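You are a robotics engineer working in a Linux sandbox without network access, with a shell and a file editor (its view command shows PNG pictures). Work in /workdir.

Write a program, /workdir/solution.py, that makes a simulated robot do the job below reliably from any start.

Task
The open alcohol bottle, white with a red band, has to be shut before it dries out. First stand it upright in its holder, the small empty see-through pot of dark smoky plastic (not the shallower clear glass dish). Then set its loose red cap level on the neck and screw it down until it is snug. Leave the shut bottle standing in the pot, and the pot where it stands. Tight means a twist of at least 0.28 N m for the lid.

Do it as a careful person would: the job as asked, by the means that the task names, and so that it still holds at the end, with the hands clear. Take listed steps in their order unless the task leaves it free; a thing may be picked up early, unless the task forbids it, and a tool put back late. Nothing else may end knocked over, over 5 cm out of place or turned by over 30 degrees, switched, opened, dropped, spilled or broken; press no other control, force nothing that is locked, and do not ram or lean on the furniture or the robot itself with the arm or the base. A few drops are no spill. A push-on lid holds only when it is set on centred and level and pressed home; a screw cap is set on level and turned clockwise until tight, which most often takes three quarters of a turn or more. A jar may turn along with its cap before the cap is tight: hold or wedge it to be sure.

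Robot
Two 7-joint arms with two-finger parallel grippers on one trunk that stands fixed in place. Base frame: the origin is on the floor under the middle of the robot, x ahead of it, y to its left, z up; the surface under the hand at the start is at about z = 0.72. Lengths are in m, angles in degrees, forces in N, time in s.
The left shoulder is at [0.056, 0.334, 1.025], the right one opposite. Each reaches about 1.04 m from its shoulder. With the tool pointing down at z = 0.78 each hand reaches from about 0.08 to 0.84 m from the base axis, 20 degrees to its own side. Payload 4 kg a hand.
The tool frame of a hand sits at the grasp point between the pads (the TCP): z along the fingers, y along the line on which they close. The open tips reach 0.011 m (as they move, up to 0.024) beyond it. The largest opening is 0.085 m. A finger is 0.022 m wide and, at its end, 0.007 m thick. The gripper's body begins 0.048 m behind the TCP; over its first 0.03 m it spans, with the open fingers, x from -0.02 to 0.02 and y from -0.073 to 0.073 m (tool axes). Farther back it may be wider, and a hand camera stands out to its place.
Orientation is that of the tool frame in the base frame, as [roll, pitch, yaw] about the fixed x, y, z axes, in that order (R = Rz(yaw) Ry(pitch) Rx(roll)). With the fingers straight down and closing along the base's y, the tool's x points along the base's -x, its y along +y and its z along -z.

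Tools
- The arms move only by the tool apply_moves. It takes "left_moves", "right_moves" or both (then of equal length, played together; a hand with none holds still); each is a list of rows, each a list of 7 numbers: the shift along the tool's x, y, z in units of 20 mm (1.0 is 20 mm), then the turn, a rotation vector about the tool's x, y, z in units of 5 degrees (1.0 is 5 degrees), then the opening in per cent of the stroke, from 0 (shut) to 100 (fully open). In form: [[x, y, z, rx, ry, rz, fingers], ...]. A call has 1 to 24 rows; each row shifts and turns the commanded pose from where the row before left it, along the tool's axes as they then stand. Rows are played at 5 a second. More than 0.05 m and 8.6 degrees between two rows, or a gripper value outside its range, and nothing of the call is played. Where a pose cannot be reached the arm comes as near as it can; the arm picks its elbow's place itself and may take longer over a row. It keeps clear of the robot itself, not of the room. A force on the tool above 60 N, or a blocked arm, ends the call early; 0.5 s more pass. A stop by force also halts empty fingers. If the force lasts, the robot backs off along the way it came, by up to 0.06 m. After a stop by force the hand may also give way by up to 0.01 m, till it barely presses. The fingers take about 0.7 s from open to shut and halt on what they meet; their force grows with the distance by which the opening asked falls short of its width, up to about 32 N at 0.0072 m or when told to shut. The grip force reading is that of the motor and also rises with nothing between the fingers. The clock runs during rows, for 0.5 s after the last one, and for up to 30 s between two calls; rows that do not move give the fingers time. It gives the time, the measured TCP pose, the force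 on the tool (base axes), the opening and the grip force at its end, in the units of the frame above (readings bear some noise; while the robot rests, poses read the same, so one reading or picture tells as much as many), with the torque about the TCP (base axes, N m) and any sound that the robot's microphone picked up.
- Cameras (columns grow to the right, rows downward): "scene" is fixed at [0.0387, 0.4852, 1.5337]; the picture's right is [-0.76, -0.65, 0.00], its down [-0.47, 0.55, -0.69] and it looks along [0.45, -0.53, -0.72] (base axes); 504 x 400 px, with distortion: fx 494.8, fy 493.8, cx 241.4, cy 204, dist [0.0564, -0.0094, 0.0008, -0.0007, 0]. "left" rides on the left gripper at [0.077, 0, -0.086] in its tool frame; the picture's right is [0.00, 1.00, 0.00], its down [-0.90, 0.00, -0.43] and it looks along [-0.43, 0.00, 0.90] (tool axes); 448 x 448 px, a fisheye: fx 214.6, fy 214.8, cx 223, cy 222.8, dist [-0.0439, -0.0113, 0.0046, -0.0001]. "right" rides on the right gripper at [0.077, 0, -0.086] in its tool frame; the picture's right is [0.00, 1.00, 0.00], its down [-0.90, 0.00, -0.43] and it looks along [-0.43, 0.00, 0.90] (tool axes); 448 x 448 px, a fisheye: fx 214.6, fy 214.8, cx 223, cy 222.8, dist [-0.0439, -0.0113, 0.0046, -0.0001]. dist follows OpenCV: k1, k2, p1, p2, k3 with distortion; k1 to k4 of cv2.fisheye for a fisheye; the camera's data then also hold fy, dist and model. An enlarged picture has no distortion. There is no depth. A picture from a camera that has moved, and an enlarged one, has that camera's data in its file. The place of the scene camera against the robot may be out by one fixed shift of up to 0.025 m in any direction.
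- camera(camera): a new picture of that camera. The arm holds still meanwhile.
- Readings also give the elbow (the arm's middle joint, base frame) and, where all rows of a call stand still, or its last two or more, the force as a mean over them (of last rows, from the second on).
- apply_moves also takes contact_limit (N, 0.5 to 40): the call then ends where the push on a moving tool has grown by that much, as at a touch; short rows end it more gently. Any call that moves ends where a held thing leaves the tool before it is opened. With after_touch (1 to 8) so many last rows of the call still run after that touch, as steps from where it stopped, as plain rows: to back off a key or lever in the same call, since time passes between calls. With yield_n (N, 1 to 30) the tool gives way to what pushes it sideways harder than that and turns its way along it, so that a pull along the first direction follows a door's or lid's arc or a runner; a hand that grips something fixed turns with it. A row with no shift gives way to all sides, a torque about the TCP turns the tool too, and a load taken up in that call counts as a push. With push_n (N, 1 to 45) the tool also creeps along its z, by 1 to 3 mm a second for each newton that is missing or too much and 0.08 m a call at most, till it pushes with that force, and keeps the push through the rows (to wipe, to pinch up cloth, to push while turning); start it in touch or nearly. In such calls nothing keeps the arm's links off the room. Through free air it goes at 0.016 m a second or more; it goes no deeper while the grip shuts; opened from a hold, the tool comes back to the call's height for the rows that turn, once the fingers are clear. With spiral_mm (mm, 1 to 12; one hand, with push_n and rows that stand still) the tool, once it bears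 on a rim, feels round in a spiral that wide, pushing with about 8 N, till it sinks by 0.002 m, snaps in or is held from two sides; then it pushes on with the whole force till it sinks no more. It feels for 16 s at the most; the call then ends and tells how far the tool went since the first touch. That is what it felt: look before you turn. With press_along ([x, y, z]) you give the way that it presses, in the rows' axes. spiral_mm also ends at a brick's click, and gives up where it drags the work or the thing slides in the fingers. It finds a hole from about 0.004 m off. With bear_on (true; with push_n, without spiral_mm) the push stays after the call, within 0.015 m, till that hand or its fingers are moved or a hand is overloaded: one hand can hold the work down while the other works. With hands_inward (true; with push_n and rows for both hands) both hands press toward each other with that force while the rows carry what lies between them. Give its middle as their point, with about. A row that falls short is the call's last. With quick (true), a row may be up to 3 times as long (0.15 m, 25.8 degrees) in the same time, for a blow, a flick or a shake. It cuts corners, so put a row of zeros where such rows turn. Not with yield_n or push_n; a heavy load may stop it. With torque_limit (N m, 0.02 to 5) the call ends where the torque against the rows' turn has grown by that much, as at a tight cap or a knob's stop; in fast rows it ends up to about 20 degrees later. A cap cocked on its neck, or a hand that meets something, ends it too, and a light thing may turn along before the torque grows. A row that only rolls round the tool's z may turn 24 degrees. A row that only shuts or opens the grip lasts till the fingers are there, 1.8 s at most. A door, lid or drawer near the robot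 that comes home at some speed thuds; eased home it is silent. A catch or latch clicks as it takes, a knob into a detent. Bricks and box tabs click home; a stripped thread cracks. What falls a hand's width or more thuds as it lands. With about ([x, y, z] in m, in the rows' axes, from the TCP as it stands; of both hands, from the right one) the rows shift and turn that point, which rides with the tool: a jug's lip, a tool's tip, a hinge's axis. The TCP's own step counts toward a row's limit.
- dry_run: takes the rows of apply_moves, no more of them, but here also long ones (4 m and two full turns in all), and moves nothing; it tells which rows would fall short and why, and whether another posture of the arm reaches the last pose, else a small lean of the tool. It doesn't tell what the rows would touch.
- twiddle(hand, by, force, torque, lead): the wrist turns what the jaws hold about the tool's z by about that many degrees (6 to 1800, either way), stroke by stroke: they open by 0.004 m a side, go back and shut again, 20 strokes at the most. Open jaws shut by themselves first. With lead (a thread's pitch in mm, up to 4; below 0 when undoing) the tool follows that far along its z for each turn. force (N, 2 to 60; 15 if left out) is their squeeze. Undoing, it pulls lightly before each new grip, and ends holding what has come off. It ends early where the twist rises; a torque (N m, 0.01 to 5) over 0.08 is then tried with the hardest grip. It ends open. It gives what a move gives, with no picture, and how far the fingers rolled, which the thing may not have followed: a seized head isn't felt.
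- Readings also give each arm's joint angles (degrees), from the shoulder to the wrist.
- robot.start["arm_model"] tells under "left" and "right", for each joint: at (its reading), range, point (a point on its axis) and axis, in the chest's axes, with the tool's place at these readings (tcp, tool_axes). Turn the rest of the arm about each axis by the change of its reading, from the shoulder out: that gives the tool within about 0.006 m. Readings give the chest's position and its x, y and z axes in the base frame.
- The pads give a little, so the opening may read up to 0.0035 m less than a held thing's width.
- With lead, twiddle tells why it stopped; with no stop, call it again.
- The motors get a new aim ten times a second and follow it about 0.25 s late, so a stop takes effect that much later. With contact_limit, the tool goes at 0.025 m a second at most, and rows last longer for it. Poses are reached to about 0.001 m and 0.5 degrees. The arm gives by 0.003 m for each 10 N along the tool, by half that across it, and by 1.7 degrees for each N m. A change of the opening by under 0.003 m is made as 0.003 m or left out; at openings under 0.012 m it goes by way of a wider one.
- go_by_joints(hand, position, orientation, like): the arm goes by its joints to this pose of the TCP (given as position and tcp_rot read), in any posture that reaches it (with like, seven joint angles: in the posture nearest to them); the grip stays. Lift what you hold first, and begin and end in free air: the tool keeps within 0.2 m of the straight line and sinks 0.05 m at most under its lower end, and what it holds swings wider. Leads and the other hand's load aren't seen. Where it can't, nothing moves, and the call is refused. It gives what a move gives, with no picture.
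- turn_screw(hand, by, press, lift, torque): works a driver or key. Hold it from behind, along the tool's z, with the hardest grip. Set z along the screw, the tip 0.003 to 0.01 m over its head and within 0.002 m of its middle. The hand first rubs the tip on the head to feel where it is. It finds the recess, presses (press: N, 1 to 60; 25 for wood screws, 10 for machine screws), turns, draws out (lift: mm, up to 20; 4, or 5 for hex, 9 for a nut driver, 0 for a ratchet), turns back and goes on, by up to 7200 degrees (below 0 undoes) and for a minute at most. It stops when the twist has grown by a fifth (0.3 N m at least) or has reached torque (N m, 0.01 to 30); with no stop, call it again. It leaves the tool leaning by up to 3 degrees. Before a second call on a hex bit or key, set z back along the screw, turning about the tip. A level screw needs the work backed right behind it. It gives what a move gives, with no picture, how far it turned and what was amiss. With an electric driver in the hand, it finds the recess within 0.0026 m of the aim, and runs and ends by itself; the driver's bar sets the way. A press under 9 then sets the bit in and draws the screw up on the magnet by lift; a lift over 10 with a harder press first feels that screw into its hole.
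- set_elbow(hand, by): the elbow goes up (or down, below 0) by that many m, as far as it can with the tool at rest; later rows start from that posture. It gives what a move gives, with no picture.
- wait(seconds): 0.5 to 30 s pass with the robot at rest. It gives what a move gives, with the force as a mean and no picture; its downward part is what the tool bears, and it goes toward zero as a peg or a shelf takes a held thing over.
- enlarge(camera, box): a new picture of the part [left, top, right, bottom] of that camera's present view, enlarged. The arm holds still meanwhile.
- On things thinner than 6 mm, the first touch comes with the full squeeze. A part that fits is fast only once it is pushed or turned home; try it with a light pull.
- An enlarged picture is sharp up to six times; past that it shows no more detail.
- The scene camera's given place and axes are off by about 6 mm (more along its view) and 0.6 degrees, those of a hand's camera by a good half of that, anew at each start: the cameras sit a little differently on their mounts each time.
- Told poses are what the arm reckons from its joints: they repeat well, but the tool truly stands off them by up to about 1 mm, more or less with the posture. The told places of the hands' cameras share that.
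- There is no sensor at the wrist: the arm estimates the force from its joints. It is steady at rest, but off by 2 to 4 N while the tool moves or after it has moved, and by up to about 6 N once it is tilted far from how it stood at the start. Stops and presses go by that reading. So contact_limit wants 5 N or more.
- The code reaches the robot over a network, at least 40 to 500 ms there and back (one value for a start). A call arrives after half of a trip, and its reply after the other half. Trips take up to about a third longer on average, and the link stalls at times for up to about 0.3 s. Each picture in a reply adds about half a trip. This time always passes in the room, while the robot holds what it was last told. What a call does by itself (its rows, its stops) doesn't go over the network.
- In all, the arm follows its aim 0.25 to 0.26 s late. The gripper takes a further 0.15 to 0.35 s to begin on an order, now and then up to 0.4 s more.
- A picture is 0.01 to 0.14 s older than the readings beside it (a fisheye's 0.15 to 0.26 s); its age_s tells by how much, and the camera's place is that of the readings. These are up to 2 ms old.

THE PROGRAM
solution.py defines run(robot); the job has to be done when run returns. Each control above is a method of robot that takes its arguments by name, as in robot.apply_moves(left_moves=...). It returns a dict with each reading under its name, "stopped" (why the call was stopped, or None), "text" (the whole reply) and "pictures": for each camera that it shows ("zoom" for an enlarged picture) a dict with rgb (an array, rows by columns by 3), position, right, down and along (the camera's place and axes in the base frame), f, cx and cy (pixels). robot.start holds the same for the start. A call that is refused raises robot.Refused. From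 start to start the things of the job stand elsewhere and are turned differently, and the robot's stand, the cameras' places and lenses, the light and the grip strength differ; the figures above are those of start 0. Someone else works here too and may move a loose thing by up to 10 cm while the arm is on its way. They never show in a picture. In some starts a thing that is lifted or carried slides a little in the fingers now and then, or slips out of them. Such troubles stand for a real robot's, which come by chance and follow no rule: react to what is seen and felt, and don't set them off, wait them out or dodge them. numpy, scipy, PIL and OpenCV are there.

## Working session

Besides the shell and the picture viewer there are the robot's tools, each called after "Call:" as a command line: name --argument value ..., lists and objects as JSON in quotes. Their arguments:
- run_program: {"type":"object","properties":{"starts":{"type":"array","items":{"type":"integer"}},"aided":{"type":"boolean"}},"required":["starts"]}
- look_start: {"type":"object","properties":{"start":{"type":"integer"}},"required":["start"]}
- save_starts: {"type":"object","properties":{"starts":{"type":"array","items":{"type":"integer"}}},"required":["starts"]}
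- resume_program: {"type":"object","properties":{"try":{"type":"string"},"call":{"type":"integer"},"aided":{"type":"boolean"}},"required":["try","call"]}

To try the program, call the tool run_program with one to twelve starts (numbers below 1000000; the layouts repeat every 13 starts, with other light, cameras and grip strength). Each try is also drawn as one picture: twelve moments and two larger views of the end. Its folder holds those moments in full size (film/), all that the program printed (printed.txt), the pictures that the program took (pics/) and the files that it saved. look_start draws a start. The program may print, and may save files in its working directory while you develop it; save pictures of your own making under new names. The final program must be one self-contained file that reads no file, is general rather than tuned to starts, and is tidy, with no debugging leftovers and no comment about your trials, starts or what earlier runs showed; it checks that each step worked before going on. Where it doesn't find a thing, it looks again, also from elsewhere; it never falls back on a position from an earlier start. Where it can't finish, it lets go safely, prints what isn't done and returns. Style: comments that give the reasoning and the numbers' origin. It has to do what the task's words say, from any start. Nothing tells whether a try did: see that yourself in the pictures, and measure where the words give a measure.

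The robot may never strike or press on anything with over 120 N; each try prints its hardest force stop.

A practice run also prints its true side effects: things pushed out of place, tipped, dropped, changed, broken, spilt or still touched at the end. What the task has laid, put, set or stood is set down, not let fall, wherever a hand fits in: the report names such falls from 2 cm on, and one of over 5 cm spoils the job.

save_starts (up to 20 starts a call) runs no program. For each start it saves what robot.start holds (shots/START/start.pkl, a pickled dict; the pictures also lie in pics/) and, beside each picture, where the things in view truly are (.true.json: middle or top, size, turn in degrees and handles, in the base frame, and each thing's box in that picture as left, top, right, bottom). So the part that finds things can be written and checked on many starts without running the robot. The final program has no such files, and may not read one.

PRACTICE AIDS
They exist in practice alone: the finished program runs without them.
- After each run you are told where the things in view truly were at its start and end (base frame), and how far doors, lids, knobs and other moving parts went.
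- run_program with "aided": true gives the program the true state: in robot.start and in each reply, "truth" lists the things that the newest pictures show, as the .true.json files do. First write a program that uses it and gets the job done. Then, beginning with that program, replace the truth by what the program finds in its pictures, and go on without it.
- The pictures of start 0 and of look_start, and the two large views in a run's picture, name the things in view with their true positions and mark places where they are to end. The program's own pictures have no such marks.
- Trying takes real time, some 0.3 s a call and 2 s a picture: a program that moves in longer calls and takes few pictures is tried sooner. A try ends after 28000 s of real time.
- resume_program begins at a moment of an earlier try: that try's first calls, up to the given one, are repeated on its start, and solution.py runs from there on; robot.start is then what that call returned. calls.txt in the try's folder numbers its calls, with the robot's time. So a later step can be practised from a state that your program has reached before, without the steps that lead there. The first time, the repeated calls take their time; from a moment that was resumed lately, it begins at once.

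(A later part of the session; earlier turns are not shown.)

Call:
run_program --starts '[1,4,5,6,7,8,9,10,11,12]' --aided true

```text
start 1: the program ran to its end; ended at 161 s after 115 calls; force stops 0; side effects: none; picture: runs/010_start1/film.png
truly, at the start (base frame, m): alcohol bottle middle [0.547, 0.075, 0.794], turned -26.0 degrees; dark jar top [0.397, 0.134, 0.724], turned -156.0 degrees; lid middle [0.568, -0.065, 0.863], turned -90.0 degrees; distilled water bottle middle [0.568, -0.065, 0.794], turned -90.0 degrees; lid middle [0.47, -0.07, 0.728], turned 90.0 degrees; red parts tray middle [0.583, -0.195, 0.729], turned 90.0 degrees; disc thermostat middle [0.558, -0.305, 0.729], turned 90.0 degrees; blue spare relay middle [0.611, -0.305, 0.732], turned 90.0 degrees; glass dish middle [0.632, 0.085, 0.737], turned 90.0 degrees; grey AA cell middle [0.55, -0.368, 0.731], turned 90.0 degrees; blue AA cell middle [0.578, -0.368, 0.731], turned 90.0 degrees; nine volt battery middle [0.615, -0.368, 0.733], turned 90.0 degrees; grey parts tray middle [0.583, -0.37, 0.729], turned 90.0 degrees; smoky plastic pot middle [0.397, 0.134, 0.745], turned -156.0 degrees; board scrubbing brush middle [0.602, 0.255, 0.728], turned 90.0 degrees; black plastic bracket middle [0.843, -0.084, 0.733], turned 94.0 degrees
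truly, at the end (base frame, m): alcohol bottle middle [0.397, 0.134, 0.798], turned -11.0 degrees; dark jar top [0.397, 0.134, 0.724], turned -156.0 degrees; lid middle [0.397, 0.134, 0.867], turned -158.0 degrees; smoky plastic pot middle [0.397, 0.134, 0.745], turned -156.0 degrees; lid middle [0.568, -0.065, 0.863], turned -90.0 degrees; distilled water bottle middle [0.568, -0.065, 0.794], turned -90.0 degrees; board scrubbing brush middle [0.602, 0.255, 0.728], turned 90.0 degrees; glass dish middle [0.632, 0.085, 0.737], turned 90.0 degrees; yellow power board middle [0.686, 0.322, 0.753], turned 97.0 degrees
truly, parts that move: wire clip jaw turns from 0 (shut) to 26 (open) degrees: -0 at the start, -0 to -0 on the way, -0 at the end

start 4: the program ran to its end; ended at 157 s after 116 calls; force stops 0; side effects: none; picture: runs/010_start4/film.png
truly, at the start (base frame, m): alcohol bottle middle [0.31, 0.02, 0.794], turned 39.0 degrees; dark jar top [0.433, 0.148, 0.724], turned 40.0 degrees; lid middle [0.524, -0.165, 0.863], turned -90.0 degrees; distilled water bottle middle [0.524, -0.165, 0.794], turned -90.0 degrees; smoky plastic pot middle [0.433, 0.148, 0.745], turned 40.0 degrees; yellow power board middle [0.636, 0.222, 0.753], turned 97.0 degrees; board scrubbing brush middle [0.552, 0.155, 0.728], turned 90.0 degrees; scorched short fuse middle [0.608, 0.158, 0.728], turned 97.0 degrees; lid middle [0.42, -0.17, 0.728], turned 90.0 degrees; blue tape roll middle [0.713, 0.286, 0.735], turned 90.0 degrees; glass dish middle [0.582, -0.015, 0.737], turned 90.0 degrees; dusting brush middle [0.809, 0.235, 0.793], turned -107.0 degrees; flux paste box middle [0.744, 0.151, 0.735], turned 138.0 degrees; red parts tray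 middle [0.539, -0.295, 0.729], turned 90.0 degrees; wire clip jaw middle [0.722, 0.035, 0.726], turned to -0.0 degrees (shut 0.0, open 26.0); green wire clip middle [0.722, 0.035, 0.723], turned 60.0 degrees
truly, at the end (base frame, m): alcohol bottle middle [0.43, 0.149, 0.798], turned 25.0 degrees; dark jar top [0.432, 0.148, 0.724], turned 40.0 degrees; lid middle [0.43, 0.149, 0.867], turned -164.0 degrees; smoky plastic pot middle [0.432, 0.148, 0.745], turned 40.0 degrees; board scrubbing brush middle [0.552, 0.155, 0.728], turned 90.0 degrees; scorched short fuse middle [0.608, 0.158, 0.728], turned 97.0 degrees; yellow power board middle [0.636, 0.222, 0.753], turned 97.0 degrees; glass dish middle [0.582, -0.015, 0.737], turned 90.0 degrees; lid middle [0.524, -0.165, 0.863], turned -90.0 degrees; distilled water bottle middle [0.524, -0.165, 0.794], turned -90.0 degrees; flux paste box middle [0.744, 0.151, 0.735], turned 138.0 degrees; blue tape roll middle [0.713, 0.286, 0.735], turned 90.0 degrees; wire clip jaw middle [0.722, 0.035, 0.726], turned to -0.0 degrees (shut 0.0, open 26.0); green wire clip middle [0.722, 0.035, 0.723], turned 60.0 degrees; dusting brush middle [0.809, 0.235, 0.793], turned -107.0 degrees
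truly, parts that move: wire clip jaw turns from 0 (shut) to 26 (open) degrees: -0 at the start, -0 to -0 on the way, -0 at the end; temperature dial turns from -120 (shut) to 120 (open) degrees: -120 at the start, -120 to -120 on the way, -120 at the end; soldering station switch turns from -11 (shut) to 11 (open) degrees: -11 at the start, -11 to -11 on the way, -11 at the end; sixth board button slides from 0 (shut) to 1 (open) mm: -0 at the start, -0 to -0 on the way, -0 at the end

start 5: the program ran to its end; ended at 44 s after 28 calls; force stops 0; side effects: spirit flask is still touched; picture: runs/010_start5/film.png
truly, at the start (base frame, m): alcohol bottle middle [0.383, -0.092, 0.794], turned -144.0 degrees; dark jar top [0.476, 0.381, 0.724], turned 80.0 degrees; lid middle [0.598, -0.115, 0.863], turned -90.0 degrees; board scrubbing brush middle [0.602, 0.205, 0.728], turned 90.0 degrees; glass dish middle [0.632, 0.035, 0.737], turned 90.0 degrees; yellow power board middle [0.686, 0.272, 0.753], turned 96.0 degrees; smoky plastic pot middle [0.476, 0.381, 0.745], turned 80.0 degrees; distilled water bottle middle [0.598, -0.115, 0.794], turned -90.0 degrees; lid middle [0.47, -0.12, 0.728], turned 90.0 degrees; wire clip jaw middle [0.772, 0.085, 0.726], turned to -0.0 degrees (shut 0.0, open 26.0); flux paste box middle [0.794, 0.201, 0.735], turned 138.0 degrees; blue tape roll middle [0.764, 0.336, 0.735], turned 90.0 degrees; red parts tray middle [0.613, -0.245, 0.729], turned 90.0 degrees; disc thermostat middle [0.588, -0.355, 0.729], turned 90.0 degrees; dusting brush middle [0.859, 0.285, 0.793], turned -107.0 degrees; blue spare relay middle [0.64, -0.355, 0.732], turned 90.0 degrees
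truly, at the end (base frame, m): alcohol bottle middle [0.401, 0.002, 0.806], turned -132.0 degrees; dark jar top [0.476, 0.381, 0.724], turned 80.0 degrees; lid middle [0.47, -0.12, 0.728], turned 90.0 degrees; lid middle [0.598, -0.115, 0.863], turned -90.0 degrees; distilled water bottle middle [0.598, -0.115, 0.794], turned -90.0 degrees; glass dish middle [0.632, 0.035, 0.737], turned 90.0 degrees; board scrubbing brush middle [0.602, 0.205, 0.728], turned 90.0 degrees; red parts tray middle [0.613, -0.245, 0.729], turned 90.0 degrees; scorched short fuse middle [0.658, 0.208, 0.728], turned 96.0 degrees; rectifier diode middle [0.577, -0.482, 0.726], turned 90.0 degrees; smoky plastic pot middle [0.476, 0.381, 0.745], turned 80.0 degrees; wire clip jaw middle [0.772, 0.085, 0.726], turned to -0.0 degrees (shut 0.0, open 26.0); cement resistor middle [0.605, -0.482, 0.728], turned 90.0 degrees; grey AA cell middle [0.58, -0.418, 0.731], turned 90.0 degrees; yellow power board middle [0.686, 0.272, 0.753], turned 96.0 degrees; brown ceramic fuse middle [0.632, -0.49, 0.727], turned 90.0 degrees
truly, parts that move: wire clip jaw turns from 0 (shut) to 26 (open) degrees: -0 at the start, -0 to -0 on the way, -0 at the end; temperature dial turns from -120 (shut) to 120 (open) degrees: -120 at the start, -120 to -120 on the way, -120 at the end
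TROUBLE dropped bottle

start 6: the program ran to its end; ended at 46 s after 39 calls; force stops 0; side effects: none; picture: runs/010_start6/film.png
truly, at the start (base frame, m): alcohol bottle middle [0.326, 0.116, 0.794], turned -99.0 degrees; dark jar top [0.458, 0.198, 0.724], turned 21.0 degrees; lid middle [0.528, -0.115, 0.863], turned -90.0 degrees; distilled water bottle middle [0.528, -0.115, 0.794], turned -90.0 degrees; smoky plastic pot middle [0.458, 0.198, 0.745], turned 21.0 degrees; lid middle [0.42, -0.12, 0.728], turned 90.0 degrees; yellow power board middle [0.636, 0.272, 0.753], turned 97.0 degrees; board scrubbing brush middle [0.552, 0.205, 0.728], turned 90.0 degrees; scorched short fuse middle [0.608, 0.208, 0.728], turned 97.0 degrees; red parts tray middle [0.543, -0.245, 0.729], turned 90.0 degrees; glass dish middle [0.582, 0.035, 0.737], turned 90.0 degrees; blue tape roll middle [0.713, 0.336, 0.735], turned 90.0 degrees; disc thermostat middle [0.518, -0.355, 0.729], turned 90.0 degrees
truly, at the end (base frame, m): alcohol bottle middle [0.458, 0.198, 0.798], turned -78.0 degrees; dark jar top [0.458, 0.198, 0.724], turned 21.0 degrees; lid middle [0.528, -0.115, 0.863], turned -90.0 degrees; distilled water bottle middle [0.528, -0.115, 0.794], turned -90.0 degrees; glass dish middle [0.582, 0.035, 0.737], turned 90.0 degrees; smoky plastic pot middle [0.458, 0.198, 0.745], turned 21.0 degrees; lid middle [0.42, -0.12, 0.728], turned 90.0 degrees; board scrubbing brush middle [0.552, 0.205, 0.728], turned 90.0 degrees; scorched short fuse middle [0.608, 0.208, 0.728], turned 97.0 degrees; rectifier diode middle [0.507, -0.482, 0.726], turned 90.0 degrees; cement resistor middle [0.535, -0.482, 0.728], turned 90.0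 degrees; wire clip jaw middle [0.722, 0.085, 0.726], turned to -0.0 degrees (shut 0.0, open 26.0); grey AA cell middle [0.51, -0.418, 0.731], turned 90.0 degrees; brown ceramic fuse middle [0.562, -0.49, 0.727], turned 90.0 degrees; red parts tray middle [0.543, -0.245, 0.729], turned 90.0 degrees; yellow power board middle [0.636, 0.272, 0.753], turned 97.0 degrees
truly, parts that move: wire clip jaw turns from 0 (shut) to 26 (open) degrees: -0 at the start, -0 to -0 on the way, -0 at the end
TROUBLE short

start 7: the program ran to its end; ended at 145 s after 111 calls; force stops 0; side effects: none; picture: runs/010_start7/film.png
truly, at the start (base frame, m): alcohol bottle middle [0.527, 0.043, 0.794], turned 154.0 degrees; dark jar top [0.532, 0.334, 0.724], turned -37.0 degrees; lid middle [0.635, -0.021, 0.863], turned -90.0 degrees; lid middle [0.47, -0.07, 0.728], turned 90.0 degrees; smoky plastic pot middle [0.532, 0.334, 0.745], turned -37.0 degrees; distilled water bottle middle [0.635, -0.021, 0.794], turned -90.0 degrees; board scrubbing brush middle [0.602, 0.255, 0.728], turned 90.0 degrees; yellow power board middle [0.686, 0.322, 0.753], turned 97.0 degrees; scorched short fuse middle [0.658, 0.258, 0.728], turned 97.0 degrees; red parts tray middle [0.65, -0.151, 0.729], turned 90.0 degrees; glass dish middle [0.632, 0.085, 0.737], turned 90.0 degrees; disc thermostat middle [0.625, -0.261, 0.729], turned 90.0 degrees; blue tape roll middle [0.763, 0.386, 0.735], turned 90.0 degrees; blue spare relay middle [0.678, -0.261, 0.732], turned 90.0 degrees; grey AA cell middle [0.617, -0.324, 0.731], turned 90.0 degrees; blue AA cell middle [0.645, -0.324, 0.731], turned 90.0 degrees
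truly, at the end (base frame, m): alcohol bottle middle [0.53, 0.332, 0.798], turned 174.0 degrees; lid middle [0.53, 0.332, 0.867], turned -151.0 degrees; smoky plastic pot middle [0.531, 0.334, 0.745], turned -39.0 degrees; board scrubbing brush middle [0.602, 0.255, 0.728], turned 90.0 degrees; yellow power board middle [0.686, 0.322, 0.753], turned 97.0 degrees; scorched short fuse middle [0.658, 0.258, 0.728], turned 97.0 degrees; blue tape roll middle [0.763, 0.386, 0.735], turned 90.0 degrees; glass dish middle [0.632, 0.085, 0.737], turned 90.0 degrees; lid middle [0.635, -0.021, 0.863], turned -90.0 degrees; flux paste box middle [0.794, 0.251, 0.735], turned 138.0 degrees; dusting brush middle [0.859, 0.335, 0.793], turned -107.0 degrees; distilled water bottle middle [0.635, -0.021, 0.794], turned -90.0 degrees; wire clip jaw middle [0.772, 0.135, 0.726], turned to -0.0 degrees (shut 0.0, open 26.0); green wire clip middle [0.772, 0.135, 0.723], turned 60.0 degrees; pink knob middle [0.57, 0.65, 0.728], turned 90.0 degrees; open tin of tip tinner middle [0.675, 0.64, 0.726], turned 90.0 degrees
truly, parts that move: wire clip jaw turns from 0 (shut) to 26 (open) degrees: -0 at the start, -0 to -0 on the way, -0 at the end

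start 8: the program crashed; ended at 1 s after 3 calls; force stops 0; side effects: none; picture: runs/010_start8/film.png
truly, at the start (base frame, m): alcohol bottle middle [0.425, 0.073, 0.794], turned -160.0 degrees; dark jar top [0.321, 0.132, 0.724], turned 53.0 degrees; lid middle [0.471, -0.065, 0.863], turned -90.0 degrees; distilled water bottle middle [0.471, -0.065, 0.794], turned -90.0 degrees; lid middle [0.37, -0.07, 0.728], turned 90.0 degrees; red parts tray middle [0.486, -0.195, 0.729], turned 90.0 degrees; disc thermostat middle [0.461, -0.305, 0.729], turned 90.0 degrees; new short pink fuse middle [0.486, -0.305, 0.727], turned 90.0 degrees; blue spare relay middle [0.513, -0.305, 0.732], turned 90.0 degrees; yellow power board middle [0.586, 0.322, 0.753], turned 96.0 degrees; board scrubbing brush middle [0.502, 0.255, 0.728], turned 90.0 degrees; scorched short fuse middle [0.558, 0.258, 0.728], turned 96.0 degrees; glass dish middle [0.532, 0.085, 0.737], turned 90.0 degrees; grey AA cell middle [0.453, -0.368, 0.731], turned 90.0 degrees; blue AA cell middle [0.481, -0.368, 0.731], turned 90.0 degrees; nine volt battery middle [0.518, -0.368, 0.733], turned 90.0 degrees
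truly, at the end (base frame, m): alcohol bottle middle [0.425, 0.073, 0.794], turned -160.0 degrees; dark jar top [0.321, 0.132, 0.724], turned 53.0 degrees; lid middle [0.471, -0.065, 0.863], turned -90.0 degrees; distilled water bottle middle [0.471, -0.065, 0.794], turned -90.0 degrees; lid middle [0.37, -0.07, 0.728], turned 90.0 degrees; red parts tray middle [0.486, -0.195, 0.729], turned 90.0 degrees; disc thermostat middle [0.461, -0.305, 0.729], turned 90.0 degrees; new short pink fuse middle [0.486, -0.305, 0.727], turned 90.0 degrees; blue spare relay middle [0.513, -0.305, 0.732], turned 90.0 degrees; yellow power board middle [0.586, 0.322, 0.753], turned 96.0 degrees; board scrubbing brush middle [0.502, 0.255, 0.728], turned 90.0 degrees; scorched short fuse middle [0.558, 0.258, 0.728], turned 96.0 degrees; glass dish middle [0.532, 0.085, 0.737], turned 90.0 degrees; grey AA cell middle [0.453, -0.368, 0.731], turned 90.0 degrees; blue AA cell middle [0.481, -0.368, 0.731], turned 90.0 degrees; nine volt battery middle [0.518, -0.368, 0.733], turned 90.0 degrees

Traceback (most recent call last):
  File "solution.py", line 242, in run
    try: _run(robot)
         ~~~~^^^^^^^
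  File "solution.py", line 230, in run
    try: j.run()
         ~~~~~^^
  File "solution.py", line 163, in run
    sc, phi, _, H, W, *m = s.plan_hold(s.pos('pot')); print('hold', sc, phi, H.name, m)
                                       ~~~~~^^^^^^^
  File "solution.py", line 112, in pos
    def pos(s, n): return np.array(s.T[n]['centre'])
                                   ~~~^^^
KeyError: 'pot'

start 9: the program ran to its end; ended at 175 s after 111 calls; force stops 0; side effects: none; picture: runs/010_start9/film.png
truly, at the start (base frame, m): alcohol bottle middle [0.495, -0.045, 0.794], turned 155.0 degrees; dark jar top [0.426, 0.246, 0.724], turned -68.0 degrees; lid middle [0.585, -0.065, 0.863], turned -90.0 degrees; distilled water bottle middle [0.585, -0.065, 0.794], turned -90.0 degrees; red parts tray middle [0.6, -0.195, 0.729], turned 90.0 degrees; lid middle [0.42, -0.12, 0.728], turned 90.0 degrees; disc thermostat middle [0.575, -0.305, 0.729], turned 90.0 degrees; blue spare relay middle [0.628, -0.305, 0.732], turned 90.0 degrees; smoky plastic pot middle [0.426, 0.246, 0.745], turned -68.0 degrees; grey AA cell middle [0.567, -0.368, 0.731], turned 90.0 degrees; blue AA cell middle [0.595, -0.368, 0.731], turned 90.0 degrees; grey parts tray middle [0.6, -0.37, 0.729], turned 90.0 degrees; nine volt battery middle [0.632, -0.368, 0.733], turned 90.0 degrees; board scrubbing brush middle [0.552, 0.205, 0.728], turned 90.0 degrees; glass dish middle [0.582, 0.035, 0.737], turned 90.0 degrees; scorched short fuse middle [0.608, 0.208, 0.728], turned 97.0 degrees
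truly, at the end (base frame, m): alcohol bottle middle [0.426, 0.244, 0.798], turned 175.0 degrees; lid middle [0.426, 0.244, 0.867], turned -149.0 degrees; smoky plastic pot middle [0.426, 0.246, 0.745], turned -69.0 degrees; board scrubbing brush middle [0.552, 0.205, 0.728], turned 90.0 degrees; scorched short fuse middle [0.608, 0.208, 0.728], turned 97.0 degrees; yellow power board middle [0.636, 0.272, 0.753], turned 97.0 degrees; lid middle [0.585, -0.065, 0.863], turned -90.0 degrees; glass dish middle [0.582, 0.035, 0.737], turned 90.0 degrees; distilled water bottle middle [0.585, -0.065, 0.794], turned -90.0 degrees; blue tape roll middle [0.713, 0.336, 0.735], turned 90.0 degrees; flux paste box middle [0.744, 0.201, 0.735], turned 138.0 degrees; dusting brush middle [0.809, 0.285, 0.793], turned -107.0 degrees; pink knob middle [0.52, 0.6, 0.728], turned 90.0 degrees
truly, parts that move: wire clip jaw turns from 0 (shut) to 26 (open) degrees: -0 at the start, -0 to -0 on the way, -0 at the end; sixth board button slides from 0 (shut) to 1 (open) mm: -0 at the start, -0 to -0 on the way, -0 at the end

start 10: the program ran to its end; ended at 18 s after 13 calls; force stops 0; side effects: none; picture: runs/010_start10/film.png
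truly, at the start (base frame, m): alcohol bottle middle [0.441, 0.131, 0.794], turned -131.0 degrees; dark jar top [0.412, 0.433, 0.724], turned -28.0 degrees; lid middle [0.549, -0.065, 0.863], turned -90.0 degrees; distilled water bottle middle [0.549, -0.065, 0.794], turned -90.0 degrees; lid middle [0.47, -0.07, 0.728], turned 90.0 degrees; smoky plastic pot middle [0.412, 0.433, 0.745], turned -28.0 degrees; red parts tray middle [0.564, -0.195, 0.729], turned 90.0 degrees; glass dish middle [0.632, 0.085, 0.737], turned 90.0 degrees; disc thermostat middle [0.539, -0.305, 0.729], turned 90.0 degrees; pink knob middle [0.57, 0.65, 0.728], turned 90.0 degrees
truly, at the end (base frame, m): alcohol bottle middle [0.441, 0.131, 0.794], turned -131.0 degrees; dark jar top [0.412, 0.433, 0.724], turned -28.0 degrees; smoky plastic pot middle [0.412, 0.433, 0.745], turned -28.0 degrees; pink knob middle [0.57, 0.65, 0.728], turned 90.0 degrees; pink knob middle [0.57, 0.69, 0.728], turned 90.0 degrees; open tin of tip tinner middle [0.675, 0.64, 0.726], turned 90.0 degrees; yellow power board middle [0.686, 0.322, 0.753], turned 97.0 degrees; rectifier diode middle [0.528, -0.432, 0.726], turned 90.0 degrees; board scrubbing brush middle [0.602, 0.255, 0.728], turned 90.0 degrees; soldering iron middle [0.722, 0.705, 0.765], turned -180.0 degrees; cement resistor middle [0.556, -0.432, 0.728], turned 90.0 degrees; scorched short fuse middle [0.658, 0.258, 0.728], turned 97.0 degrees; brown ceramic fuse middle [0.583, -0.44, 0.727], turned 90.0 degrees; grey AA cell middle [0.531, -0.368, 0.731], turned 90.0 degrees; cellulose tip sponge middle [0.76, 0.595, 0.731]; white ceramic fuse middle [0.603, -0.44, 0.727], turned 90.0 degrees
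TROUBLE short

start 11: the program ran to its end; ended at 154 s after 115 calls; force stops 0; side effects: none; picture: runs/010_start11/film.png
truly, at the start (base frame, m): alcohol bottle middle [0.587, 0.005, 0.794], turned -170.0 degrees; dark jar top [0.408, 0.079, 0.724], turned 167.0 degrees; lid middle [0.635, -0.094, 0.863], turned -90.0 degrees; distilled water bottle middle [0.635, -0.094, 0.794], turned -90.0 degrees; smoky plastic pot middle [0.408, 0.079, 0.745], turned 167.0 degrees; lid middle [0.47, -0.07, 0.728], turned 90.0 degrees; red parts tray middle [0.65, -0.224, 0.729], turned 90.0 degrees; disc thermostat middle [0.625, -0.334, 0.729], turned 90.0 degrees; grey AA cell middle [0.617, -0.397, 0.731], turned 90.0 degrees; blue spare relay middle [0.678, -0.334, 0.732], turned 90.0 degrees; blue AA cell middle [0.645, -0.397, 0.731], turned 90.0 degrees; grey parts tray middle [0.65, -0.399, 0.729], turned 90.0 degrees; nine volt battery middle [0.682, -0.397, 0.733], turned 90.0 degrees; board scrubbing brush middle [0.602, 0.255, 0.728], turned 90.0 degrees; glass dish middle [0.632, 0.085, 0.737], turned 90.0 degrees; cement resistor middle [0.642, -0.461, 0.728], turned 90.0 degrees
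truly, at the end (base frame, m): alcohol bottle middle [0.409, 0.08, 0.798], turned -160.0 degrees; dark jar top [0.408, 0.079, 0.724], turned 167.0 degrees; lid middle [0.409, 0.08, 0.867], turned -174.0 degrees; smoky plastic pot middle [0.408, 0.079, 0.745], turned 167.0 degrees; lid middle [0.635, -0.094, 0.863], turned -90.0 degrees; glass dish middle [0.632, 0.085, 0.737], turned 90.0 degrees; distilled water bottle middle [0.635, -0.094, 0.794], turned -90.0 degrees; board scrubbing brush middle [0.602, 0.255, 0.728], turned 90.0 degrees; scorched short fuse middle [0.658, 0.258, 0.728], turned 97.0 degrees; yellow power board middle [0.686, 0.322, 0.753], turned 97.0 degrees; wire clip jaw middle [0.772, 0.135, 0.726], turned to -0.0 degrees (shut 0.0, open 26.0)
truly, parts that move: wire clip jaw turns from 0 (shut) to 26 (open) degrees: -0 at the start, -0 to -0 on the way, -0 at the end

start 12: the program ran to its end; ended at 35 s after 28 calls; force stops 0; side effects: spirit flask is still touched; picture: runs/010_start12/film.png
truly, at the start (base frame, m): alcohol bottle middle [0.51, 0.044, 0.794], turned -55.0 degrees; dark jar top [0.45, 0.277, 0.724], turned 127.0 degrees; lid middle [0.635, -0.106, 0.863], turned -90.0 degrees; smoky plastic pot middle [0.45, 0.277, 0.745], turned 127.0 degrees; distilled water bottle middle [0.635, -0.106, 0.794], turned -90.0 degrees; lid middle [0.47, -0.17, 0.728], turned 90.0 degrees; board scrubbing brush middle [0.602, 0.155, 0.728], turned 90.0 degrees; yellow power board middle [0.686, 0.222, 0.753], turned 96.0 degrees; scorched short fuse middle [0.658, 0.158, 0.728], turned 96.0 degrees; glass dish middle [0.632, -0.015, 0.737], turned 90.0 degrees; blue tape roll middle [0.764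, 0.286, 0.735], turned 90.0 degrees; red parts tray middle [0.65, -0.236, 0.729], turned 90.0 degrees; flux paste box middle [0.794, 0.151, 0.735], turned 138.0 degrees; pink knob middle [0.57, 0.55, 0.728], turned 90.0 degrees; dusting brush middle [0.859, 0.235, 0.793], turned -107.0 degrees; disc thermostat middle [0.625, -0.346, 0.729], turned 90.0 degrees
truly, at the end (base frame, m): alcohol bottle middle [0.488, 0.118, 0.803], turned -44.0 degrees; dark jar top [0.45, 0.277, 0.724], turned 127.0 degrees; board scrubbing brush middle [0.602, 0.155, 0.728], turned 90.0 degrees; smoky plastic pot middle [0.45, 0.277, 0.745], turned 127.0 degrees; scorched short fuse middle [0.658, 0.158, 0.728], turned 96.0 degrees; glass dish middle [0.632, -0.015, 0.737], turned 90.0 degrees; yellow power board middle [0.686, 0.222, 0.753], turned 96.0 degrees; lid middle [0.635, -0.106, 0.863], turned -90.0 degrees; distilled water bottle middle [0.635, -0.106, 0.794], turned -90.0 degrees; lid middle [0.47, -0.17, 0.728], turned 90.0 degrees; wire clip jaw middle [0.772, 0.035, 0.726], turned to -0.0 degrees (shut 0.0, open 26.0); green wire clip middle [0.772, 0.035, 0.723], turned 60.0 degrees; flux paste box middle [0.794, 0.151, 0.735], turned 138.0 degrees; blue tape roll middle [0.764, 0.286, 0.735], turned 90.0 degrees; dusting brush middle [0.859, 0.235, 0.793], turned -107.0 degrees; rectifier diode middle [0.614, -0.473, 0.726], turned 90.0 degrees
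truly, parts that move: wire clip jaw turns from 0 (shut) to 26 (open) degrees: -0 at the start, -0 to -0 on the way, -0 at the end
TROUBLE dropped bottle
```

```bash
cd /workdir; ls; ls dev runs; wc -l dev/*.py; cat dev/a1.py
```

```text
dev
pics
runs
shots
solution.py
start0
view
dev:
a1.py
base0.py
e1.py
e2.py
e3.py
e4.py
kin.py
mont.py
summ.py
t.py

runs:
002_start0
003_start0
004_start3
005_start3
006_start3
007_start3
008_start3
009_start0
009_start2
010_start1
010_start10
010_start11
010_start12
010_start4
010_start5
010_start6
010_start7
010_start8
010_start9
  245 dev/a1.py
   75 dev/base0.py
   34 dev/e1.py
   34 dev/e2.py
   52 dev/e3.py
   17 dev/e4.py
   31 dev/kin.py
   13 dev/mont.py
   12 dev/summ.py
   11 dev/t.py
  524 total
import numpy as np, cv2, json, warnings
from scipy.spatial.transform import Rotation
warnings.simplefilter('ignore')
TABLE = 0.72
UPPER, FORE, HAND = 0.4208, 0.3143, 0.3093
TRAVEL = 0.98

class Trouble(Exception): pass

def at(p, z): return np.array([p[0], p[1], z], float)
def heading(a): return np.array([np.cos(np.radians(a)), np.sin(np.radians(a)), 0.0])
def attitude(az, tilt):
    return Rotation.from_euler('ZY', [az, -tilt], degrees=True).as_matrix() @ np.diag([-1., 1, -1])

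def project(pic, P):
    P = np.atleast_2d(P) - pic['position']
    x, y, z = P @ pic['right'], P @ pic['down'], P @ pic['along']
    d = pic.get('dist')
    r = np.hypot(x, y); th = np.arctan2(r, z)
    k = th*(1+d[0]*th**2+d[1]*th**4+d[2]*th**6+d[3]*th**8)/np.maximum(r, 1e-9)
    return np.stack([pic['f']*x*k+pic['cx'], pic.get('fy', pic['f'])*y*k+pic['cy']], -1)

def balls(opening):
    w = opening/2
    b = [(0, s*y, z, r) for s in (-1, 1) for y, z, r in ((w+.003, .010, .012), (w+.005, -.012, .014), (w*.6+.028, -.04, .021), (w*.6+.022, -.07, .023))]
    b += [(0, 0, -.072, .024), (0, 0, -.11, .04), (0, 0, -.145, .043)] + [(0, 0, -z, .048) for z in (.18, .22, .26, .31)]
    b += [(.08, 0, -.098, .026), (.05, 0, -.125, .02), (.06, .025, -.18, .032), (.06, -.025, -.18, .032)]
    return np.array(b)

def clearance(p, R, opening, posts):
    b = balls(opening); c = p + b[:, :3] @ R.T
    best = 1.0
    for x, y, r, top in posts:
        d = np.hypot(np.maximum(np.hypot(c[:, 0]-x, c[:, 1]-y)-r, 0), np.maximum(c[:, 2]-top, 0)) - b[:, 3]
        best = min(best, d.min())
    return best

class Hand:
    def __init__(s, job, name):
        s.job, s.name = job, name
        s.side = 1 if name == 'left' else -1
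        s.shoulder = np.array([0.06, 0.335*s.side, 1.025])
        s.p, s.R = s.measured()
        s.az = (np.degrees(np.arctan2(-s.R[0, 1], s.R[1, 1]))); s.tilt = 0.0
        s.grip = 100.
    def read(s, k): return s.job.reply[s.name+'_'+k]
    def measured(s): return np.array(s.read('position'), float), Rotation.from_euler('xyz', s.read('tcp_rot'), degrees=True).as_matrix()
    def bearing(s, p): return np.degrees(np.arctan2(p[1]-s.shoulder[1], p[0]-s.shoulder[0]))
    def az_for(s, p, roll): return s.bearing(p) + s.side*roll
    def ease(s, p, R):
        W = p - HAND*R[:, 2]; v = W - s.shoulder; d = np.linalg.norm(v)
        if not 0.27 < d < 0.72: return -1.0
        u = v/d; up = np.array([0, 0, 1.])-u[2]*u; up /= np.linalg.norm(up)
        a = (UPPER**2-FORE**2+d*d)/(2*d); E = s.shoulder + a*u + np.sqrt(UPPER**2-a*a)*up
        bend = np.degrees(np.arccos(np.clip((W-E) @ R[:, 2]/FORE, -1, 1)))
        return min(d-0.29, 0.71-d, (114-bend)*0.003, np.hypot(*v[:2])-0.16)
    def rows(s, p, az, tilt, step, astep=8.0):
        n = int(max(1, np.ceil(max(np.linalg.norm(p-s.p)/step, np.hypot(az-s.az, tilt-s.tilt)/astep))))
        out, P, R = [], s.p, s.R
        for k in np.arange(1, n+1)/n:
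            P1, R1 = s.p+k*(p-s.p), attitude(s.az+k*(az-s.az), s.tilt+k*(tilt-s.tilt))
            out.append([*(R.T @ (P1-P)/0.02), *(Rotation.from_matrix(R.T @ R1).as_rotvec(degrees=True)/5), s.grip]); P, R = P1, R1
        return [[float(v) for v in r] for r in out]
    def move(s, p=None, az=None, tilt=None, step=0.04, astep=7.5, **kw):
        p = s.p if p is None else np.array(p, float); az = s.az if az is None else az; tilt = s.tilt if tilt is None else tilt
        rows = s.rows(p, az, tilt, step, astep)
        stop = None
        for i in range(0, len(rows), 24):
            stop = s.job.call('apply_moves', **{s.name+'_moves': rows[i:i+24]}, **kw)['stopped']
            if stop: break
        q, Q = s.measured()
        if stop:
            d = p-s.p; k = (q-s.p) @ d/max(d @ d, 1e-12)
            if az != s.az:
                a = np.degrees(np.arctan2(-Q[0, 1], Q[1, 1])); mid = (az+s.az)/2; az = mid+(a-mid+180) % 360-180
            tilt = s.tilt+np.clip(k, 0, 1)*(tilt-s.tilt)
            p = s.p+k*d
        s.p, s.az, s.tilt, s.R = p, az, tilt, attitude(az, tilt)
        e, ea = np.linalg.norm(q-p), np.degrees(Rotation.from_matrix(Q.T @ s.R).magnitude())
        s.job.log(s, 'move az %.0f t %.0f err %.1f %.1f' % (az, tilt, e*1e3, ea))
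        if e > 0.006 or ea > 3: raise Trouble('short')
        return stop
    def fingers(s, g):
        s.grip = float(g); s.job.call('apply_moves', **{s.name+'_moves': [[0]*6+[s.grip]]}); s.job.log(s, 'fingers')
        return s.read('opening')
    def rise(s, z=TRAVEL):
        if s.p[2] < z: s.move(at(s.p, z))
    def park(s):
        s.rise(); p = np.array([0.36, 0.58*s.side, 1.05]); s.move(p, s.az_for(p, 90), 0)
    def shot(s, tag, P=None, size=None):
        pic = s.job.call('camera', camera=s.name)['pictures'][s.name]
        s.job.keep(tag, pic, s)
        if P is not None:
            u, v = project(pic, P)[0]; half = int(np.clip(pic['f']*size/np.linalg.norm(P-pic['position']), 38, 150))
            u, v = np.clip([u, v], half, 447-half).astype(int)
            z = s.job.call('enlarge', camera=s.name, box=[int(u-half), int(v-half), int(u+half), int(v+half)])['pictures']['zoom']
            s.job.keep(tag+'_z', z, s)

class Job:
    def __init__(s, robot):
        s.robot, s.reply = robot, robot.start
        s.hands = [Hand(s, 'left'), Hand(s, 'right')]
        s.T = {}; s.update(); s.kept = []
    def update(s):
        for t in s.reply.get('truth', []):
            n = {'alcohol bottle': 'bottle', 'smoky plastic pot': 'pot', 'distilled water bottle': 'water', 'glass dish': 'dish'}.get(t['name'])
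            if t['name'] == 'lid':
                w = [u for u in s.reply['truth'] if u['name'] == 'distilled water bottle']
                w = w[0]['centre'] if w else s.T.get('water', {'centre': [0, 0, 0]})['centre']
                if np.hypot(t['centre'][0]-w[0], t['centre'][1]-w[1]) > 0.005 and not (t['centre'][2] == 0.863 and t['yaw'] == -90): n = 'cap'
            if n: s.T[n] = t
    def pos(s, n): return np.array(s.T[n]['centre'])
    def call(s, what, **kw):
        r = getattr(s.robot, what)(**kw)
        if 'left_position' in r: s.reply = r
        else: s.reply = {**s.reply, 'truth': r.get('truth', [])}
        s.update()
        return r
    def keep(s, tag, pic, h):
        import pickle
        pickle.dump(dict(tag=tag, pic=pic, truth=dict(s.T), tool=h.measured(), hand=h.name), open('k%03d_%s.pkl' % (len(s.kept), tag), 'wb')); s.kept.append(tag)
    def log(s, h, what):
        r = s.reply
        extra = [k for k in r if not k.startswith(('left_', 'right_', 'chest', 'stopped')) and k not in ('text', 'truth', 'pictures', 'clock') and 'joints allow' not in k]
        print('%6.1f' % r['clock'], h.name[0], what, h.read('position'), 'F', h.read('ft_force'), 'op', h.read('opening'), h.read('grasp_force'), 'q', np.round(h.read('joint angles')).astype(int).tolist(), 'el %.2f' % h.read('elbow')[2], r['stopped'] or '', [(k, r[k]) for k in extra] or '',
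              '|', ' '.join('%s %s y%d t%d' % (n, s.T[n]['centre'], s.T[n]['yaw'], s.T[n]['tilt']) for n in ('bottle', 'cap', 'pot', 'water') if n in s.T))
    def posts(s, *names):
        out = []
        for n in names:
            if n not in s.T: continue
            x, y, _ = s.pos(n)
            out += [(x, y, .026, .83), (x, y, .02, .845), (x, y, .015, .876)] if n in ('water', 'bottle') else [(x, y, .032, .77)] if n == 'pot' else [(x, y, .037, .754)]
        return out
    def plan_carry(s, h, a, b, opening, pa, pb):
        best = (-9, None)
        for tilt in (0, 15, 30):
            ends = []
            for p, posts in ((a, pa), (b, pb)):
                o = []
                for roll in range(30, 331, 15):
                    az = h.az_for(p, roll); R = attitude(az, tilt)
                    m = min(min(h.ease(at(p, z), R) for z in (p[2], TRAVEL)), 0.03)
                    c = min(min(clearance(p+[0, 0, dz], R, opening, posts) for dz in (0, .03, .06, .1)), 0.025)
                    o.append((min(m, c*1.2)-abs(roll-60)*1e-5, az, m, c))
                ends.append(max(o))
            sc = min(e[0] for e in ends)-tilt*2e-4
            if sc > best[0]: best = (sc, tilt, ends[0][1], ends[1][1], ends)
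        return best
    def plan_hold(s, pot):
        o = []
        for h, w in (s.hands, s.hands[::-1]):
            for phi in np.arange(30, 106, 5)*-h.side:
                R = attitude(phi+180, -87); p = at(pot, .795)
                m = min(h.ease(at(p-b*heading(phi), z), R) for b, z in ((0, .795), (.05, .795), (.05, 1.0)))
                c = min(clearance(p-b*heading(phi), R, .085, s.posts('water', 'dish')) for b in (0, .05))
                t = w.ease(at(pot, .95), attitude(0, 0))
                o.append((min(m, c, t, .04)-abs(abs(phi)-65)*5e-5, phi, h.name, h, w, m, c, t))
        return max(o, key=lambda e: e[0])
    def run(s):
        s.call('camera', camera='scene')
        for h in s.hands:
            if len(s.T) < 5: h.shot('more')
        sc, phi, _, H, W, *m = s.plan_hold(s.pos('pot')); print('hold', sc, phi, H.name, m)
        H.park(); H.shot('park')
        pot = s.pos('pot')
        for roll in (60, 240):
            az = W.az_for(pot, roll)
            W.rise(); W.move(at(pot+.077*heading(az), 0.93), az, 0) if roll == 240 else (W.move(at(pot+.077*heading(az), TRAVEL), az, 0), W.move(at(W.p, .93)))
            W.shot('pot', at(pot, .77), .05)
        for k in range(4):
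            b = s.pos('bottle'); pot = s.pos('pot')
            pl = s.plan_carry(W, at(b, .825), at(pot, .829), .085, s.posts('water', 'pot'), s.posts('water')); print('bottle plan', pl)
            _, tilt, az, az2, _ = pl
            W.rise(); W.move(at(b, TRAVEL), az, tilt); W.move(at(b, .91)); W.shot('bottle', at(b, .83), .055)
            if np.linalg.norm(s.pos('bottle')-b) < .004: break
            print('MOVED bottle')
        W.move(at(b, .825), step=.015); W.fingers(0); W.shot('gripped', at(b, .82), .055)
        W.move(at(b, .83), step=.005); W.move(at(b, .89), step=.015)
        n = int(np.linalg.norm((pot-b)[:2])/.1)+1
        for k in np.arange(1, n+1)/n:
            W.move(at(b+k*(pot-b), .89), az+k*(az2-az), step=.025)
            if W.read('opening') < .04: raise Trouble('dropped bottle')
        W.shot('held', at(pot, .86), .06)
        W.move(at(W.p+s.pos('pot')-s.pos('bottle'), .885))
        W.move(at(W.p, .815), step=.005, contact_limit=6); W.fingers(100); W.move(at(W.p, .92), step=.02)
        W.shot('neck', at(pot, .85), .04)
        for k in range(4):
            c = s.pos('cap'); b = s.pos('bottle')
            pl = s.plan_carry(W, at(c, .746), at(b, .889), .05, s.posts('water', 'pot', 'bottle', 'dish'), s.posts('water')); print('cap plan', pl)
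            _, tilt, az, az2, _ = pl
            z = TABLE+.003+.023*np.cos(np.radians(tilt))+.009*np.sin(np.radians(tilt))
            W.grip = 60.; W.rise(); W.move(at(c, TRAVEL), az, tilt); W.shot('capfar'); W.move(at(c, .80)); W.shot('cap', c, .03)
            if np.linalg.norm(s.pos('cap')-c) < .004: break
            print('MOVED cap')
        W.move(at(c, z), step=.01); W.fingers(0); W.shot('capgripped', c, .03)
        W.move(at(c, z+.01), step=.005); W.move(at(c, .80), step=.015); W.move(at(c, .94), step=.025)
        for k in np.arange(1, 4)/3:
            W.move(at(c+k*(b-c), .94), az+k*(az2-az), step=.025)
            if W.read('opening') < .02: raise Trouble('dropped cap')
        W.shot('capheld', at(b, .89), .045)
        W.move(at(W.p+s.pos('bottle')-s.pos('cap'), .91))
        W.move(at(W.p, .875), step=.002, contact_limit=6); W.fingers(60); W.move(at(W.p, .93), step=.02)
        b = s.pos('bottle')
        sc, phi, _, H, W2, *m = s.plan_hold(b); print('hold', sc, phi, H.name, m)
        for roll in (140, 320):
            W.move(at(b, .93), W.az_for(b, roll), 0); W.shot('capon', at(b, .87), .03)
        W.move(at(b, 1.0))
        p = at(b-.05*heading(phi), 1.0); R = attitude(phi+180, -87)
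        wr = p-HAND*R[:, 2]
        like = [-H.side*H.bearing(wr), 50, 0, 125, 0, -85, 0]
        W.move(at(b+.12*heading(phi), 1.05))
        s.call('go_by_joints', hand=H.name, position=p.tolist(), orientation=Rotation.from_matrix(R).as_euler('xyz', degrees=True).tolist(), like=like)
        H.p, H.az, H.tilt, H.R = p, phi+180, -87, R; s.log(H, 'joints')
        H.move(at(p, .795), step=.025); H.shot('side', at(b, .84), .055)
        H.move(at(s.pos('bottle')-.004*heading(phi), .795), step=.015); H.fingers(0); H.shot('holding', at(b, .865), .028)
        W.move(at(b, 1.0)); W.move(at(b, .93)); W.shot('capon2', at(b, .87), .03)
        c = s.pos('cap')
        W.move(at(c, .8875), step=.015); W.fingers(0)
        m0 = np.mean([s.call('wait', seconds=.5)[H.name+'_moment'][2] for i in range(3)])
        if W.side < 0:
            W.fingers(60); W.move(at(c, .92)); W.move(az=W.az_for(b, 30)); W.move(at(c, .8875), step=.015); W.fingers(0)
        az0 = W.az
        for a in list(range(30, 211, 30))+list(range(220, 300, 5)):
            W.move(at(c, .8875-.004*a/360), az0-a, astep=6)
            print('TQ', a, H.read('moment')[2], W.read('moment')[2], s.T['cap']['yaw'], s.T['bottle']['yaw'], W.read('tcp_rot')[2])
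        W.fingers(60); print('TQ', 0, H.read('moment')[2], W.read('moment')[2], s.T['cap']['yaw'], s.T['bottle']['yaw'], W.read('tcp_rot')[2]); W.move(at(c, .98)); H.shot('tight', at(b, .865), .028); H.fingers(100); H.move(at(p, .795), step=.015); H.move(p)

def run(robot):
    j = Job(robot)
    try: j.run()
    except Trouble as e:
        print('TROUBLE', e); j.call('wait', seconds=2); j.call('camera', camera='scene')
        for h in j.hands: h.shot('trouble'); j.log(h, 'end')

_run = run
def run(robot):
    import sys
    class F:
        def write(s, t): f.write(t)
        def flush(s): f.flush()
    f = open('log.txt', 'w'); o = sys.stdout; sys.stdout = F()
    try: _run(robot)
    finally:
        sys.stdout = o; f.close()
        print(''.join(l[:200] for l in open('log.txt') if l.startswith(('MOVED', 'TROUBLE'))))
```

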